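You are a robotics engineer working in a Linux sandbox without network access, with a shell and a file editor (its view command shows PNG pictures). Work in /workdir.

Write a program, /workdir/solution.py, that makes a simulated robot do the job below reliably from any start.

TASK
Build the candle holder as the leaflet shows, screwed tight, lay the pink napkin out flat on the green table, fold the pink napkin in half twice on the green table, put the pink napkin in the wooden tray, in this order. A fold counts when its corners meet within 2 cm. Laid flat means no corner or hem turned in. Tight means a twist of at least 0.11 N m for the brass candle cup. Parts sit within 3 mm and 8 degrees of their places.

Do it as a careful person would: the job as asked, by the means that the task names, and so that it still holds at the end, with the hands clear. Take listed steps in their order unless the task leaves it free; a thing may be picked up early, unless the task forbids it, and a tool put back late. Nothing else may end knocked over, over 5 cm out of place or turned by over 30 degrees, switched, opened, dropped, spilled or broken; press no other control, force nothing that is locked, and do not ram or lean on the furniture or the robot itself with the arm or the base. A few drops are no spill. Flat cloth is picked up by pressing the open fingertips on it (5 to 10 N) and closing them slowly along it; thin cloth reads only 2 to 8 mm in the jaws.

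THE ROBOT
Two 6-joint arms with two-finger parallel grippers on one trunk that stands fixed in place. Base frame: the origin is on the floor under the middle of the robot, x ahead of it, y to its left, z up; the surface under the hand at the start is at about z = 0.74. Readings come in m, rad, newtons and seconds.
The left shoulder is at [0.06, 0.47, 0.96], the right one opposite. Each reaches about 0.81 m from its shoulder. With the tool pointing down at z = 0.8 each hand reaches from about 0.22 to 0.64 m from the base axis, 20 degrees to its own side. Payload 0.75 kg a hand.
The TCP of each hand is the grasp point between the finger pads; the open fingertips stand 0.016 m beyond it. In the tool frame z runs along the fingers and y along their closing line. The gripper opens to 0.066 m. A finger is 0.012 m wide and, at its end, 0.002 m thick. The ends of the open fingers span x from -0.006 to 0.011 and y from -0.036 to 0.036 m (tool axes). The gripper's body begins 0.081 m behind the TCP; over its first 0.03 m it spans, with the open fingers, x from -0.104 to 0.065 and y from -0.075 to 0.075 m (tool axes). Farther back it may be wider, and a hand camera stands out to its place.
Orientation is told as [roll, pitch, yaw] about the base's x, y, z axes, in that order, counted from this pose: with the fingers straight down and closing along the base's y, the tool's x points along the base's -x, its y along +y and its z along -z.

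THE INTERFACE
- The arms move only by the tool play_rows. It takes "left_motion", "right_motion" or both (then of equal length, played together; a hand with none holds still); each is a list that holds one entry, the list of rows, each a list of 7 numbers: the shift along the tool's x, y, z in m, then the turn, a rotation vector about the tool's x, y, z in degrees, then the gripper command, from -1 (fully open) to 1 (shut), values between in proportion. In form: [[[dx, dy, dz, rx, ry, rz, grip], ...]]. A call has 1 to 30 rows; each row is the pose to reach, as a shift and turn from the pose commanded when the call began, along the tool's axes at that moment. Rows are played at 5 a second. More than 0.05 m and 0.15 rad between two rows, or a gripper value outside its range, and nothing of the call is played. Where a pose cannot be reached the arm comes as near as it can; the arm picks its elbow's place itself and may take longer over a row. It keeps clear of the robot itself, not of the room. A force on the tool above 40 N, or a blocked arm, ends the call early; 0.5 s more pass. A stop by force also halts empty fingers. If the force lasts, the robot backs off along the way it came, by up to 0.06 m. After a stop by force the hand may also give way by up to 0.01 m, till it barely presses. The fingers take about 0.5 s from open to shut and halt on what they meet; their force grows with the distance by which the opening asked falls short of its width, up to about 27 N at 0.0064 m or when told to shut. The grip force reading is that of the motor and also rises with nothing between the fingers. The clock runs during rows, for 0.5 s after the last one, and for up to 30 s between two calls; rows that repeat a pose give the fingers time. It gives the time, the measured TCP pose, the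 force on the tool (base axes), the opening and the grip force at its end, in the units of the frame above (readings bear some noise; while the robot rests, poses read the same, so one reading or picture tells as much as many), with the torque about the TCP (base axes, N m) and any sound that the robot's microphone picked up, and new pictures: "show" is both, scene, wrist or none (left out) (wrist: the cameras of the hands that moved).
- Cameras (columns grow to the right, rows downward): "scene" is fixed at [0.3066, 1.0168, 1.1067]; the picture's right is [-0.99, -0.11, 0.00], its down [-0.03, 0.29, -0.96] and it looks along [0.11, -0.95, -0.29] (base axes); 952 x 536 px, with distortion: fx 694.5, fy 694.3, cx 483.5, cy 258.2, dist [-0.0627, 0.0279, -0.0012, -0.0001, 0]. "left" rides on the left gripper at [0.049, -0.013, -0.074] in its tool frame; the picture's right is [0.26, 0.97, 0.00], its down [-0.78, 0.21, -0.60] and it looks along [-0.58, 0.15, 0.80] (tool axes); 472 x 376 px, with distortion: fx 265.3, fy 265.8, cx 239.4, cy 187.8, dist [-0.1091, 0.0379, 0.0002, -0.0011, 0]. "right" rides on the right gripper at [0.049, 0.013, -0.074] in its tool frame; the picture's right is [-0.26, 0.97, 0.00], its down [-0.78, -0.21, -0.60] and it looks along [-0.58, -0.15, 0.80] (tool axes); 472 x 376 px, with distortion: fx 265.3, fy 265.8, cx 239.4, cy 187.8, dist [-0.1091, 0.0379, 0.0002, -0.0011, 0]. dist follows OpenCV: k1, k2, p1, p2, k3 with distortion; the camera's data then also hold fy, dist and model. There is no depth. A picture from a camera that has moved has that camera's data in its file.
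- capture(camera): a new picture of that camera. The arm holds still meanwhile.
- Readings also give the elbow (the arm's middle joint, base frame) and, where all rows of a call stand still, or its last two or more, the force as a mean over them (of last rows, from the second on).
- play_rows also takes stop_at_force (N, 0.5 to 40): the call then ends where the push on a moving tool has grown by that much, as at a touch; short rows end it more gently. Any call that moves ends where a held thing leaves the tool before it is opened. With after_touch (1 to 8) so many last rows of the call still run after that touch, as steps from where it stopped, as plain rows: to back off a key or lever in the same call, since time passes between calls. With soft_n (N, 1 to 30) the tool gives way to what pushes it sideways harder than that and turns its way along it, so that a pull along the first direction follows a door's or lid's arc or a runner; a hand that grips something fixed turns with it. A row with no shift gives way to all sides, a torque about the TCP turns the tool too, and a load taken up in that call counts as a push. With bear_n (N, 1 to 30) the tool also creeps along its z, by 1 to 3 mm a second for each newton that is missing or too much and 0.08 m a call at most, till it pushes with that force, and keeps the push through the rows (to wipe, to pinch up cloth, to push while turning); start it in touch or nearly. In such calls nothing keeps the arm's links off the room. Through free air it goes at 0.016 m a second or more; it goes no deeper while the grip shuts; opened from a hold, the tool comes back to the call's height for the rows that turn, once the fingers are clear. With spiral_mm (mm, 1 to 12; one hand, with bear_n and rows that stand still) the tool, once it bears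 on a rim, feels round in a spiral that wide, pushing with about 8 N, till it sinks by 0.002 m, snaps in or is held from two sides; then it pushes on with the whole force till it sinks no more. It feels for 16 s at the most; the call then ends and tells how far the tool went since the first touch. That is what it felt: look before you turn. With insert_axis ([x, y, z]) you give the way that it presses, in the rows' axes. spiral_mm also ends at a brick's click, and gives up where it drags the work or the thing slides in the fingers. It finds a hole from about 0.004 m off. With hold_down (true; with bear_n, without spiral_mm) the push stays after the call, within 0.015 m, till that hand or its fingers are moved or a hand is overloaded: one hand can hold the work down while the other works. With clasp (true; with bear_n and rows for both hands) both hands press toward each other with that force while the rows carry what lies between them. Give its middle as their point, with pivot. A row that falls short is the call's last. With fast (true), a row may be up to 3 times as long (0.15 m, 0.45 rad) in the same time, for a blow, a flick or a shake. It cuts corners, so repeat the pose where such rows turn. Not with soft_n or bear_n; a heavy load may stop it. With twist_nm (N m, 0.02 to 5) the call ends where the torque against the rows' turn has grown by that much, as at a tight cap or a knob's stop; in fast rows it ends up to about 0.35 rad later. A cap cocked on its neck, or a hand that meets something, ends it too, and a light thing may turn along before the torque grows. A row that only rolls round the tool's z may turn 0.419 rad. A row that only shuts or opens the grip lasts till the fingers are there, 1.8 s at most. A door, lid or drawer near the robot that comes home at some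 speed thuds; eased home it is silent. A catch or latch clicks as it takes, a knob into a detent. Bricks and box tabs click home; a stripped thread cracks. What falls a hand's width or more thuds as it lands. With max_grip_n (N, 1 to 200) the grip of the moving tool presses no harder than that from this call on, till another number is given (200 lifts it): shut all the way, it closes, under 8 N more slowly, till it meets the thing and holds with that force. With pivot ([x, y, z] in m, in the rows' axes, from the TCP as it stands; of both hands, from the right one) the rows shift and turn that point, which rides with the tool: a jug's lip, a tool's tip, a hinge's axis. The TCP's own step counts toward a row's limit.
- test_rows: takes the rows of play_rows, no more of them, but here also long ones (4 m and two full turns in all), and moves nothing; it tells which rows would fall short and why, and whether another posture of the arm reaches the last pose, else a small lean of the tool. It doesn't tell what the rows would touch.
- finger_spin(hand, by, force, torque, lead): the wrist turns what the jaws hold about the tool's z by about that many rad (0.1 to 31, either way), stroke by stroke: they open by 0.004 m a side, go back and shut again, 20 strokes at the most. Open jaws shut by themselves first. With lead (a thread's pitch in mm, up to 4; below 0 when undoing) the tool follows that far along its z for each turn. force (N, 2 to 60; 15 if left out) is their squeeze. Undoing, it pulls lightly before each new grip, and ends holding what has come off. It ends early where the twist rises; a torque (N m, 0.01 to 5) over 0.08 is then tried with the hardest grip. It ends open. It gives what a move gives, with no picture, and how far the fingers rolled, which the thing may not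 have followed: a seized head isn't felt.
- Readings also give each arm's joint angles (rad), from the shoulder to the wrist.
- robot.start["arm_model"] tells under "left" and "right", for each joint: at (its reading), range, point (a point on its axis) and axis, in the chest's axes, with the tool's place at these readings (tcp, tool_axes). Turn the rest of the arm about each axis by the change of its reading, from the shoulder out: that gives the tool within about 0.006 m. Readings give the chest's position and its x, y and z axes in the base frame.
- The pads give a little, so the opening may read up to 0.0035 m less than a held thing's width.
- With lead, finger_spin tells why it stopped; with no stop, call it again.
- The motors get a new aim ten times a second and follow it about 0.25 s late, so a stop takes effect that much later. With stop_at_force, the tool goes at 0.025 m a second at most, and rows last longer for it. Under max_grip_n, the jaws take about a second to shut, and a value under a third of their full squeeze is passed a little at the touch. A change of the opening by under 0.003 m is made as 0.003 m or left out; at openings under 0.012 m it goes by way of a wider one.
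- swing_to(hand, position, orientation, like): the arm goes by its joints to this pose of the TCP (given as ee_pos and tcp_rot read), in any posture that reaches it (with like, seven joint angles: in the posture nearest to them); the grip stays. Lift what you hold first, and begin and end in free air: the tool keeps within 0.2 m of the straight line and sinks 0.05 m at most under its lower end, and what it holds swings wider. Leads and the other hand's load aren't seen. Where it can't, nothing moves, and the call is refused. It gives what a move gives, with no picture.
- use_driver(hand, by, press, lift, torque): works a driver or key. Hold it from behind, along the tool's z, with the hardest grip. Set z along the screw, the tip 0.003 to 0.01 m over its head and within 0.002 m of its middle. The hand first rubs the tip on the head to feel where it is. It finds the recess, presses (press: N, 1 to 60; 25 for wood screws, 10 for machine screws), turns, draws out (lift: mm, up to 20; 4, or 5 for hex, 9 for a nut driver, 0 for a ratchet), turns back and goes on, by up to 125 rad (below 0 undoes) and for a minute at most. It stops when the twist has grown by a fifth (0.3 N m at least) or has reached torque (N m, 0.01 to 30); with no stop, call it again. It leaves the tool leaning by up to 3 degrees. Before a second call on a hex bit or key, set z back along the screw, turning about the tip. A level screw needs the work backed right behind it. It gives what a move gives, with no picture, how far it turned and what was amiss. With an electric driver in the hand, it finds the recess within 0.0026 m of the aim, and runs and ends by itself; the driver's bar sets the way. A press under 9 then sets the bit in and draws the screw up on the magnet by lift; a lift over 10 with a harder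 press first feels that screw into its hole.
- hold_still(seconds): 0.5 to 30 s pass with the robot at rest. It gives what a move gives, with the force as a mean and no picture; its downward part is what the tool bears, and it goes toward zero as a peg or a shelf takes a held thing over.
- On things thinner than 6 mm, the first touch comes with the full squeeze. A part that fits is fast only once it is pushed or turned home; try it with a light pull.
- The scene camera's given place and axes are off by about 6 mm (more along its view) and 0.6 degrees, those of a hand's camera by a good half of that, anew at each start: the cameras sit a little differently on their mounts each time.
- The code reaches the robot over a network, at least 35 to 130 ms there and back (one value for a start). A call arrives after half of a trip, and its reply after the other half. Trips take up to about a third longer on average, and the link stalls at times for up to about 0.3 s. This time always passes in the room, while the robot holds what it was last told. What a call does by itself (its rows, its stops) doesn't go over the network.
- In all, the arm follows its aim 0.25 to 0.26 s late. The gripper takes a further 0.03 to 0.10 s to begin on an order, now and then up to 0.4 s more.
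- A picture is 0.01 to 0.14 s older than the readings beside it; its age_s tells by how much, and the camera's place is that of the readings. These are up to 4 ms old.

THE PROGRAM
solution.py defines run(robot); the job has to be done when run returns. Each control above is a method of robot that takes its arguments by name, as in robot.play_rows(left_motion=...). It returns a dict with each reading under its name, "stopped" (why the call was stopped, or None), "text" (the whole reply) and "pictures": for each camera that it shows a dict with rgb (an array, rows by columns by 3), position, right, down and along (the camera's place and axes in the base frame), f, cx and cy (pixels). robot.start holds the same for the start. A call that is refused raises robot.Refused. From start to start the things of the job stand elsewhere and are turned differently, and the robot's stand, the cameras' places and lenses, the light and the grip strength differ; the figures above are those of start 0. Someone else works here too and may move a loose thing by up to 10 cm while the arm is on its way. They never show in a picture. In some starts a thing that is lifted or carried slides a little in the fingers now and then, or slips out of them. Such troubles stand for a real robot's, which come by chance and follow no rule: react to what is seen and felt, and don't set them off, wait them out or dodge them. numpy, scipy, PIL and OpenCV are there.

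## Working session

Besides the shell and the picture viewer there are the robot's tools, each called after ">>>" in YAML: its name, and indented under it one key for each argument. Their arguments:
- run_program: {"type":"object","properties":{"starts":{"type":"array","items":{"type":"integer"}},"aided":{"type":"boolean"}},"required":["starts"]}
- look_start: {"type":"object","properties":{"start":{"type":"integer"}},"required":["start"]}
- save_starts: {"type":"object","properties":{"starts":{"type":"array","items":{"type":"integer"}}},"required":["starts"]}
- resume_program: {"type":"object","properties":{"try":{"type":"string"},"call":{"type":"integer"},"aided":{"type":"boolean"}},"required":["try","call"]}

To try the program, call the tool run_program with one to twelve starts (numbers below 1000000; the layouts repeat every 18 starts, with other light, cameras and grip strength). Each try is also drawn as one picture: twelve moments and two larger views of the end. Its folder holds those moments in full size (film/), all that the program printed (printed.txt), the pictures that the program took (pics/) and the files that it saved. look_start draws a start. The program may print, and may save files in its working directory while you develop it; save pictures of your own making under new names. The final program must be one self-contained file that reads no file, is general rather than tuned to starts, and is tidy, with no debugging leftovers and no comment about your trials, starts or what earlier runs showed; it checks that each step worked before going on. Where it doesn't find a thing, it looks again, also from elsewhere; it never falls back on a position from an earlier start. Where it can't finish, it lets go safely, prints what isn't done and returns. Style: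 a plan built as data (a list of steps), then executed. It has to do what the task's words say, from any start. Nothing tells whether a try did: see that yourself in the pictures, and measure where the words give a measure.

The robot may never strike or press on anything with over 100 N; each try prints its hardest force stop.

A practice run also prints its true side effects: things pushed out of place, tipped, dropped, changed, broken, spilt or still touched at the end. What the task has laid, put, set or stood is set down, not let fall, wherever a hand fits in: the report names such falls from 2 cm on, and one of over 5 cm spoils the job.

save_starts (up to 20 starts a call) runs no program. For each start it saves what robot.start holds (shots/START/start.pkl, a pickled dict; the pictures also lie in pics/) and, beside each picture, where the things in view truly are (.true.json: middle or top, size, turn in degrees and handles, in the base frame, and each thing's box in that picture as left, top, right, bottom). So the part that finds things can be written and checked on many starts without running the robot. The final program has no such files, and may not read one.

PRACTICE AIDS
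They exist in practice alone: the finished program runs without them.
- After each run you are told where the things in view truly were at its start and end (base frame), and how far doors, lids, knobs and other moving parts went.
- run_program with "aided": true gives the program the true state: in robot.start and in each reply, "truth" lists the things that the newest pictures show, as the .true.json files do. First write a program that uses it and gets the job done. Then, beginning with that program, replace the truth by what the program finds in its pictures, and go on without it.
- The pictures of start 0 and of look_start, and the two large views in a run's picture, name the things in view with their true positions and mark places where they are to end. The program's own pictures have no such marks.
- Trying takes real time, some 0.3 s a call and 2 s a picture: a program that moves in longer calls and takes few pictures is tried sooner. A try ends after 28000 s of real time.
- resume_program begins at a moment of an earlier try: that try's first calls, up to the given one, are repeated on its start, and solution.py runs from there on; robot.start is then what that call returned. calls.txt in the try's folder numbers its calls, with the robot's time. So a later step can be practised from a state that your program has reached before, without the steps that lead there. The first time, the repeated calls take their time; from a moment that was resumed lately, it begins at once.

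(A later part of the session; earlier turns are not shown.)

```bash
cd /workdir; wc -l src/*; cat src/55_holder.py
```

```text
   149 src/10_geometry.py
   399 src/20_robot.py
    81 src/25_planning.py
   245 src/30_calibration.py
    91 src/40_seeing.py
   257 src/50_parts_seeing.py
   474 src/55_holder.py
   219 src/60_napkin_seeing.py
   604 src/65_napkin.py
    83 src/80_plan.py
  2602 total
# --------------------------------------------------------------------------------------------
# Building the candle holder
# --------------------------------------------------------------------------------------------

class Builder:
    """The left hand's work on the candle holder."""

    def __init__(self, body, room):
        self.body, self.room, self.arm = body, room, body.left
        self.held = None        # the part in the fingers
        self.middle = None      # the middle of its underside, in tool axes
        self.axis = None        # and its axis
        self.level = 0.0        # how much higher than it is the holder's place feels to the hand

    def go(self, *path, **options):
        return self.body.go(self.arm, *path, **options)

    def over(self, xy, height, rot):
        """The pose near this orientation that has the fingertips at this height over a place."""
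        return self.arm.reaching(at(xy, height), rot) or (at(xy, height) - TIP * rot[:, 2], rot)

    def fly(self, pose, **options):
        """Take the empty hand over everything on the table to a pose."""
        height = max(height for _, _, height in self.room.things()) + 0.035
        here = self.arm.pose
        if norm(pose[0][:2] - here[0][:2]) > 0.02 or norm(turn_of(pose[1] @ here[1].T)) > 0.3:
            if self.arm.tip[2] < TABLE_Z + height - 0.01:
                self.go(self.over(self.arm.tip, height, here[1]))
            self.body.travel({self.arm: raised(pose, max(0, TABLE_Z + height + TIP - pose[0][2]))}, **options)
        self.go(pose, **options)

    def crowding(self, part, pos, rot):
        """For poses with the fingers round a part: how hemmed in the hand is; infinite where it cannot go."""
        arm = self.arm
        outward = 0.015 * unit((pos - arm.shoulder) * [1, 1, 0])
        hand = [hand_box((pos, rot)), Box(pos + rot @ [0.003, 0, 0], rot, (0.012, part.gap / 2 + 0.008, TIP)),
                Box(pos + rot @ [0, 0, -0.05], rot, (0.03, part.gap / 2 + 0.022, 0.034))]
        open_to_it = arm.reaches(pos, rot) & arm.reaches(pos + outward + 0.04 * UP, rot) & (hand[0].gap(TABLE) > 0)
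        cost = np.where(open_to_it, 0.1 * arm.wrist(pos, rot)[:, 5] ** 2, np.inf)
        for box in self.room.boxes(part):
            cost += 400 * np.maximum(0.012 - np.min([own.gap(box) for own in hand], 0), 0)
        return cost

    def grasp_pose(self, part, xy, view=None):
        """The most upright pose that has the fingertips down round a standing part, clear of its neighbours."""
        yaws, leans = np.meshgrid(np.radians(np.arange(-90, 91, 10)), np.arange(-10, 17) * 0.05)
        rot = np.array([attitude(self.arm.bearing(xy) + yaw, lean) for yaw, lean in zip(yaws.flat, leans.flat)])
        pos = at(xy, part.ledge + 0.005) - rot @ [0.001, 0, TIP - 0.005]
        cost = self.crowding(part, pos, rot) + 6 * np.abs(leans).ravel()
        if view and part.ledge == 0:
            tips = [at(xy) + rot @ [x, y * part.gap / 2, 0] for x in (-0.008, 0, 0.012) for y in (-1.1, -0.9, 0.9, 1.1)]
            cost += 3 * view.sample(is_cloth(view.tint).astype(np.float32), np.array(tips)).mean(0)
        return cheapest(cost, pos, rot, "the " + part.name + " is out of reach")

    def search(self, part):
        """Look for a part over the whole left half of the table."""
        views = []
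        for x, y, yaw in ((0.28, 0.40, -0.3), (0.42, 0.42, -1.0), (0.42, 0.25, -0.2), (0.30, 0.18, -0.6), (0.36, 0.05, 0.2)):
            self.fly(self.over((x, y), 0.22, attitude(yaw)), grip=-1)
            views.append(self.body.view(self.arm))
        xy, fit = find_part(views, part.patch, (0.48, 0.22), 0.38, 0.003, others=self.room.others(part))
        say("W search", part.name, xy, fit)
        if fit < 0.3:
            raise Again("the " + part.name + " is not to be seen")
        self.room.places[part] = xy

    def sight(self, part):
        """Hover over a part until it is seen standing right under the hand. Returns the pose to take it in."""
        first, others = None, self.room.others(part)
        for _ in range(8):
            xy = self.room.places[part]
            rot = self.grasp_pose(part, xy, first)[1]
            self.fly(self.over(xy, 0.11, rot), grip=-1)
            view = self.body.view(self.arm)
            found, fit = find_part([view], part.patch, xy, 0.015, others=others)
            if fit < 0.5:
                found, fit = find_part([view], part.patch, xy, 0.12, 0.002, others=others)
            axis = UP
            if fit > 0.35 and part.profile:
                found, axis, fit = find_stance(view, part, found, others)
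            say("W sight", part.name, found, axis[2], round(fit, 2), true_of(self.body, part) - np.r_[found, 0])
            if fit < 0.35:
                self.search(part)
                continue
            self.room.places[part] = found
            first = first if first and norm(found - xy) < 0.012 else view
            pose = self.grasp_pose(part, found, first)
            if norm(found - xy) < 0.012 and axis[2] == 0:
                self.stand_up(part, found, axis)
            elif norm(found - xy) < 0.012 and norm(turn_of(pose[1] @ rot.T)) < 0.4:
                return pose
        raise Again("the " + part.name + " is not where it was seen")

    def sink(self, pose, heights):
        """Come down to a pose by these heights over it, mending the hand's drift at each."""
        for height in heights:
            self.body.follow({self.arm: [between(self.arm.pose, raised(pose, height), 0.6), raised(pose, height)]})
        for _ in range(3):
            if norm((pose[0] - self.arm.pos)[:2]) > 0.0009:
                self.body.follow({self.arm: [raised(pose, heights[-1])]})

    def shut(self, part):
        """Shut the fingers on a part. Tells whether it is in them; if not, they open again."""
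        arm = self.arm
        self.body.still([arm], [grip_for(width) for width in np.linspace(arm.width, part.width - 0.003, 4)[1:]] + [1])
        say("W grip", part.name, arm.width, arm.force)
        if not -0.005 < arm.width - part.width < 0.003:
            self.body.still([arm], [grip_for(part.gap)])
            return False
        self.held = part
        return True

    def close_on(self, part, pose, above, hold, foot, axis):
        """From above a pose, feel for its ledge with the fingertips, rise by hold and grip the part."""
        arm, body = self.arm, self.body
        body.still([arm], [grip_for(part.gap)])
        self.sink(pose, [above - 0.005])
        self.go(raised(pose, 0.003), speed=0.05)
        body.follow({arm: [raised(pose, -0.001)] * 2}, press=2.0)
        level = arm.pos[2] - pose[0][2]
        say("W touch", part.name, arm.pos - pose[0], arm.force)
        if level > 0.007:
            self.go(raised(pose, above))
            raise Again("a finger came down on something beside the " + part.name)
        body.follow({arm: [raised(pose, level + hold * share) for share in (0, 0.4, 0.8, 1, 1, 1)]})
        if hold > 0.005:
            body.settle({arm: raised(pose, level + hold)}, within=0.0015, tries=2)
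        self.note_hold(foot + level * UP, axis)
        if not self.shut(part):
            raise Again("the " + part.name + " is not in the fingers")

    def note_hold(self, foot, axis):
        """Note how a part with this underside and axis sits between the fingers."""
        self.axis = unit(self.arm.rot.T @ axis * [1, 0, 1])
        self.middle = self.arm.rot.T @ (foot - self.arm.pos) * [1, 0, 1]

    def take(self, part):
        """Find a part and grip it where it stands."""
        pose, seen = self.sight(part), self.room.places[part]
        above = part.height - part.ledge + 0.012
        self.go(raised(pose, above), grip=-1)
        view = self.body.view(self.arm)
        xy, fit = find_stance(view, part, seen, self.room.others(part))[::2] if part.profile else find_part([view], part, seen, 0.012)
        say("W near", part.name, xy, round(fit, 2), xy - seen, true_of(self.body, part) - np.r_[xy, 0])
        if fit < 0.3 or norm(xy - seen) > 0.008:
            raise Again("the " + part.name + " has moved")
        self.close_on(part, (pose[0] + np.r_[xy - seen, 0], pose[1]), above, part.hold - part.ledge, at(xy), UP)
        if part is CUP:
            self.centre_grip()

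    def centre_grip(self):
        """Grip the part anew where it stands, if it sits so near an edge of the pads that it could spring out."""
        arm, part, seen = self.arm, self.held, self.see_held()
        off, foot = (seen - self.middle)[0], arm.pos + arm.rot @ seen
        if abs(off) > 0.003:
            self.held = None
            self.body.still([arm], [grip_for(part.gap)])
            self.body.settle({arm: (arm.pos + off * arm.rot[:, 0] * [1, 1, 0], arm.rot)}, tries=2)
            self.note_hold(foot, UP)
            if not self.shut(part):
                raise Again("the " + part.name + " is not in the fingers")

    def grips_lying(self, part, xy, axis):
        """The cost, position and orientation of grips on a lying part: aslant from its top end, or from above."""
        ways = [(1, 0.82), (1, 0.86), (1, 0.9), (1, 0.95), (-1, 0.6), (-1, 0.65), (-1, 0.7), (1, 0), (-1, 0)]
        rot = np.array([attitude(heading(-way * axis), way * lean) for way, lean in ways])
        grasp = at(xy, part.radius) + axis * (part.hold + 0.005 - part.height / 2)
        lowest = np.minimum(0.008 * rot[:, 2, :1], -0.002 * rot[:, 2, :1])
        pos = grasp - rot[:, :, 2] * (TIP + (part.radius + lowest) / rot[:, 2, 2:])
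        return self.crowding(part, pos, rot) + [4 * abs(lean - 0.8 - 0.1 * way) for way, lean in ways], pos, rot

    def lay_handy(self, part):
        """Lay the held part down at the spot, and pointing the way, that best suit a grip aslant."""
        arm = self.arm
        poses = [(np.r_[xy, arm.pos[2]], attitude(arm.bearing(xy) + swing))
                 for xy in self.spots_near(part)[::6] for swing in np.arange(-2.45, 2.5, 0.35)]
        cost = [max(self.grips_lying(part, pos[:2], turn(UP * stray) @ rot @ self.axis)[0].min() for stray in (-0.15, 0.15))
                for pos, rot in poses]
        pos, rot = map(np.array, zip(*poses))
        pose = cheapest(cost + self.crowding(part, pos, rot), pos, rot, "no free spot is in reach")
        height = max(height for _, _, height in self.room.things(part)) + 0.015
        self.carry(raised(arm.pose, height), speed=0.1)
        self.body.travel({arm: raised(pose, height)}, speed=0.15)
        self.check_held()
        self.carry(raised(pose, height), pose, speed=0.1)
        self.room.places[part] = pose[0][:2]
        self.let_go()

    def stand_up(self, part, xy, axis):
        """Grip a part that has fallen over and set it down upright; where the wrist cannot lean enough, only lay it anew."""
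        arm = self.arm
        pose = cheapest(*self.grips_lying(part, xy, axis), "the " + part.name + " lies out of reach")
        self.fly(raised(pose, 0.045), grip=-1)
        seen, pointing, fit = find_stance(self.body.view(arm), part, xy, self.room.others(part))
        say("W lying", part.name, seen, pointing, fit, seen - xy, pose[1][:, 2])
        if norm(seen - xy) > 0.01 or pointing @ axis < 0.9:
            raise Again("the " + part.name + " does not lie as it seemed to")
        self.close_on(part, (pose[0] + np.r_[seen - xy, 0], pose[1]), 0.045, 0.0005, at(seen, part.radius) - axis * part.height / 2, axis)
        if pose[1][2, 2] < -0.99:
            self.lay_handy(part)
        else:
            self.put_aside()

    def held_at(self):
        return self.arm.pos + self.arm.rot @ self.middle

    def see_held(self):
        """Where the held part seems to sit in the fingers, in tool axes."""
        thought = self.held_at()
        xy, fit = find_part([self.body.view(self.arm)], self.held, thought, 0.012, 0.0004, thought[2] - TABLE_Z)
        say("W hand", self.held.name, self.arm.rot.T @ np.r_[xy - thought[:2], 0], round(fit, 2))
        if fit < 0.3:
            raise Again("the " + self.held.name + " sits askew in the fingers")
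        return self.middle + self.arm.rot.T @ np.r_[xy - thought[:2], 0] * [1, 0, 1]

    def holding(self, xy, base, yaw):
        """The pose that has the held part upright, with its underside at this height over a place."""
        rot = attitude(yaw)
        swing = np.cross(rot @ self.axis, UP)
        rot = turn(unit(swing) * math.asin(norm(swing))) @ rot
        return at(xy, base) - rot @ self.middle, rot

    def check_held(self):
        if self.arm.width < self.held.width - 0.005:
            part, self.held = self.held, None
            self.room.places[FOOT if part in self.room.built else part] = self.held_at()[:2]
            raise Again("the " + part.name + " has slipped out")

    def carry(self, *path, **options):
        """Move with the held part, and make sure that it is still there."""
        for _ in range(3):
            stopped = self.go(*path, **options)
            self.check_held()
            if not stopped:
                return
            path = path[-1:]
        raise Again("the arm is held up")

    def bring(self, xy, base, yaw):
        """Carry the held part over whatever is in the way, to a height over a place."""
        arm, part, start = self.arm, self.held, self.held_at()
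        radius = COLLAR.radius if part in self.room.built else max(part.radius, 0.045)
        line = np.linspace(start[:2], xy, 30)
        height = max([0.012] + [height + 0.012 for place, own, height in self.room.things(part)
                                if np.linalg.norm(line - place, axis=1).min() < own + radius])
        path = [self.holding(start, height, yaw_of(arm.rot)), self.holding(xy, height, yaw)]
        if (arm.rot @ self.axis)[2] > 0.9 and arm.follows(*path):
            self.carry(path[0], speed=0.08)
            self.carry(path[1], self.holding(xy, base, yaw), speed=0.15)
            return
        height = max(height for _, _, height in self.room.things()) + 0.04
        self.carry(raised(arm.pose, height), speed=0.1)
        self.body.travel({arm: self.holding(xy, height, yaw)}, speed=0.15)
        self.check_held()
        self.carry(self.holding(xy, height, yaw), self.holding(xy, base, yaw), speed=0.1)

    def let_go(self):
        """Open the fingers a little and lift them off the part."""
        arm, part = self.arm, self.held
        self.body.follow({arm: [arm.pose] * 2})
        self.body.still([arm], [grip_for(width) for width in np.linspace(part.width, part.gap, 3)])
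        self.held = None
        self.go(raised(arm.pose, part.height - part.hold + 0.015), speed=0.08)

    def put(self, spots):
        """Set the held part down at one of these spots, the earlier the better. Returns the table's felt height."""
        arm, part = self.arm, self.held
        yaws = np.radians(np.arange(-180, 180, 20))
        poses = [self.holding(xy, 0, arm.bearing(xy) + yaw) for xy in spots for yaw in yaws]
        pos, rot = map(np.array, zip(*poses))
        cost = self.crowding(part, pos, rot) + 0.03 * np.repeat(np.arange(len(spots)), len(yaws))
        pos, rot = cheapest(cost + 0.1 * np.abs(arm.wrist(pos, rot)[:, 5] - arm.q[5]), pos, rot, "no free spot is in reach")
        xy, yaw = (pos + rot @ self.middle)[:2], yaw_of(rot)
        self.bring(xy, 0.012, yaw)
        self.carry(self.holding(xy, 0.002, yaw), speed=0.03)
        self.body.follow({arm: [self.holding(xy, -0.002, yaw)] * 2}, press=2.0)
        place = self.held_at()
        say("W put", part.name, place, arm.force, rot[:, 2])
        self.room.places[FOOT if part in self.room.built else part] = place[:2]
        self.let_go()
        return place[2] - TABLE_Z

    def spots_near(self, part):
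        here, radius = self.held_at()[:2], COLLAR.radius if part in self.room.built else max(part.radius, 0.045)
        return self.room.free_spots(self.arm, part, radius, lambda xy: -np.linalg.norm(xy - here, axis=1))

    def put_aside(self):
        if self.held:
            self.put(self.spots_near(self.held))

    def put_down(self):
        """Lower a part that is still held till it rests, wherever that is, and let go of it."""
        if self.held:
            self.go(raised(self.arm.pose, TABLE_Z + 0.001 - self.arm.tip[2]), speed=0.025, stop_at_force=8)
            self.let_go()

    def sites(self, part):
        """Spots for the holder: as far from the napkin's side of the table as there is room."""
        here = self.room.places[FOOT]
        return self.room.free_spots(self.arm, part, COLLAR.radius, lambda xy: xy[:, 1] - 0.25 * np.linalg.norm(xy - here, axis=1))

    def set_foot(self):
        self.take(FOOT)
        self.level = self.put(self.sites(FOOT))
        self.room.built.append(FOOT)

    def find_stud(self, part):
        """Find the stud by a part on it, from opposite sides so that the errors of the views cancel."""
        arm, base = self.arm, part.seat + self.level
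        for _ in range(3):
            xy, views = self.room.places[FOOT], []
            self.fly(self.over(xy, max(0.105, base + part.height + 0.02), attitude(arm.bearing(xy) + math.pi / 2)), grip=-1)
            for swing in (0, math.pi):
                if swing:
                    self.body.roll(arm, swing)
                views.append(self.body.view(arm))
            (a, fit_a), (b, fit_b) = (find_part([view], part, xy, 0.02, 0.0005, base) for view in views)
            say("W stack", part.name, (a + b) / 2, a - b, round(min(fit_a, fit_b), 2), true_of(self.body, part) - np.r_[(a + b) / 2, 0])
            if min(fit_a, fit_b) > 0.5 and norm(a - b) < 0.008 and norm(a + b - 2 * xy) < 0.025:
                self.room.places[FOOT] = (a + b) / 2
                return True
            xy, fit = find_part(views, part, xy, 0.13, 0.002, base)
            if fit < 0.4 or part not in self.room.built:
                return False
            self.room.places[FOOT] = xy
        return False

    def look_at_holder(self):
        """Find the holder anew, by the uppermost of its broad parts."""
        if not self.find_stud([part for part in self.room.built if not part.profile][-1]):
            raise Again("the holder is not to be seen")

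    def holder_is_below(self):
        """Whether the holder shows past the held part."""
        part, covers = (COLLAR, (is_red, is_brass)) if COLLAR in self.room.built else (FOOT, (is_teal,))
        xy, fit = find_part([self.body.view(self.arm)], part, self.room.places[FOOT], 0.01, 0.002, part.seat + self.level, covers)
        say("W check", xy - self.room.places[FOOT], round(fit, 2))
        return fit > 0.25

    def over_stud(self, part):
        return norm(self.room.places[part] - self.room.places[FOOT]) < 0.01

    def enter(self, part, rim):
        """Take a part to the holder and start it over the stud's top or into the cup's mouth, at the height rim."""
        arm, body = self.arm, self.body
        self.take(part)
        if self.axis[2] > -0.999:
            self.put_aside()
            self.take(part)
        seen = self.see_held()
        if part is not CANDLE:      # too little of it shows between the fingers
            self.middle = seen
        xy, start, rim = self.room.places[FOOT], self.held_at()[:2], rim + self.level
        yaw = arm.bearing(xy)
        self.bring(xy + min(0.11, norm(start - xy)) * unit(start - xy), rim + 0.02, yaw)
        if norm(self.see_held() - seen) > (0.009 if part is CANDLE else 0.003):
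            raise Again("the " + part.name + " has shifted in the fingers")
        self.carry(self.holding(xy, rim + 0.02, yaw), speed=0.12)
        if not self.holder_is_below():
            raise Again("the holder has moved")
        pose = self.holding(xy, rim, yaw)
        self.sink(pose, [0.012, 0.007, 0.004])
        self.check_held()
        body.view(arm)
        say("W above", "true off", true_of(body, part) - true_of(body, FOOT) - np.r_[self.held_at()[:2] - xy, self.held_at()[2] - TABLE_Z - self.level], "believed", self.held_at() - at(xy, rim))
        self.carry(raised(pose, -0.006), speed=0.02, rest=1)
        say("W tried", self.held_at() - at(xy, rim), arm.force)
        if self.held_at()[2] > TABLE_Z + rim - 0.003:
            body.still([arm], [1] * 5, bear_n=5, spiral_mm=4)
            say("W spiral", self.held_at() - at(xy, rim), arm.force)
        off = self.held_at() - at(xy, rim)
        if off[2] > -0.003 or norm(off[:2]) > 0.009 or (part is CUP and off[2] < -0.011):
            self.carry(raised(pose, 0.025), speed=0.05)
            raise Again("the " + part.name + " does not go on")

    def seat(self, part, rim):
        """Put a part on the holder, lower it until it rests, and see that it sits there."""
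        if not self.over_stud(part):
            self.enter(part, rim)
            xy, yaw = self.held_at()[:2], yaw_of(self.arm.rot)
            self.carry(self.holding(xy, part.seat + self.level + 0.002, yaw), speed=0.04)
            self.body.follow({self.arm: [self.holding(xy, part.seat + self.level - 0.001, yaw)] * 2}, press=2.0)
            level = self.held_at()[2] - TABLE_Z - part.seat
            say("W seat", part.name, round(level - self.level, 4), round(level, 4), self.arm.force)
            if level - self.level > 0.006:
                self.carry(self.holding(xy, rim + self.level + 0.025, yaw), speed=0.04)
                raise Again("the " + part.name + " does not come to rest in its place")
            self.room.places[FOOT] = self.room.places[part] = self.held_at()[:2]
            self.level = level
            self.let_go()
        if not self.find_stud(part):
            self.search(part)
            raise Again("the " + part.name + " is not in its place")
        self.room.built.append(part)

    def thread(self, part):
        self.seat(part, FOOT.height)

    def stand_candle(self):
        self.seat(CANDLE, CUP.seat + CUP.height)

    def bear_down(self, force):
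        self.body.follow({self.arm: [self.arm.pose] * 2}, press=force)

    def grip_cup(self, xy):
        """With open fingers round the cup on its stud, take hold of it well above the dish."""
        pose = at(xy, self.level + CUP.seat + 0.002 + CUP.hold + TIP), attitude(yaw_of(self.arm.rot))
        self.body.settle({self.arm: pose}, tries=2)
        if self.shut(CUP):
            return
        self.look_at_holder()
        if norm(self.room.places[FOOT] - xy) > 0.008:
            self.room.places[CUP] = self.room.places[FOOT]
            raise Again("the holder has moved")
        self.search(CUP)
        raise Again("the candle cup has left the stud")

    def screw_cup(self):
        """Screw the cup down, bearing on it so that the foot does not turn along, until the twist is high."""
        arm, body, turned, slipped = self.arm, self.body, 0.0, 0
        if self.over_stud(CUP):
            xy = self.room.places[FOOT]
            self.fly(self.over(xy, 0.105, attitude(arm.bearing(xy))), grip=grip_for(CUP.gap))
            self.grip_cup(xy)
            turned = 8.0
        else:
            self.enter(CUP, FOOT.height)
        for _ in range(18):
            if arm.q[5] < -1.7:
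                self.held, xy = None, arm.pos[:2]
                self.room.places[FOOT] = self.room.places[CUP] = xy
                self.bear_down(0)
                body.still([arm], [grip_for(CUP.width + 0.01)] * 2)
                body.roll(arm, arm.q[5] - 2.6)
                self.grip_cup(xy)
            self.bear_down(6 if turned < 17 else 9)
            before = arm.q[5]
            stopped = body.roll(arm, min(2.2, arm.q[5] + 2.1), 0.12, twist_nm=0.08)
            turned += before - arm.q[5]
            body.view(arm)
            say("W turn", round(turned, 2), arm.torque[2], arm.force[2], round(arm.tip[2] - TABLE_Z, 4), true_of(body, CUP), [body.robot.truth.get(n, {}).get("yaw") for n in ("birch foot", "brass candle cup")])
            if stopped and turned > 8:
                self.bear_down(10)
                stopped = body.roll(arm, 0.45, 0.03, twist_nm=0.16)
                body.view(arm)
                say("W tight", bool(stopped), arm.torque[2], arm.force[2], [body.robot.truth.get(n, {}).get("yaw") for n in ("birch foot", "brass candle cup")])
                slipped += turned > 17
                if (stopped or slipped == 3) and abs(arm.width - CUP.width) < 0.005:
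                    break
        else:
            self.let_go()
            raise Failed("the candle cup does not get tight")
        self.bear_down(0)
        self.room.places[FOOT] = arm.pos[:2]
        self.room.built.append(CUP)
        self.note_hold(at(arm.pos, self.level), UP)

    def clear_holder(self):
        """Move the holder by its cup if that leaves more room for the napkin, and let go of it."""
        if self.held:
            sites = self.sites(CUP)
            if sites[0][1] > self.room.places[FOOT][1] + 0.03:
                self.level = self.put(sites)
            else:
                self.let_go()
        self.look_at_holder()

    def recover(self):
        """After a mishap, set down what is held and make sure where the holder stands."""
        self.put_aside()
        if self.room.built and not any(self.over_stud(part) for part in PARTS if part not in self.room.built):
            self.look_at_holder()
```

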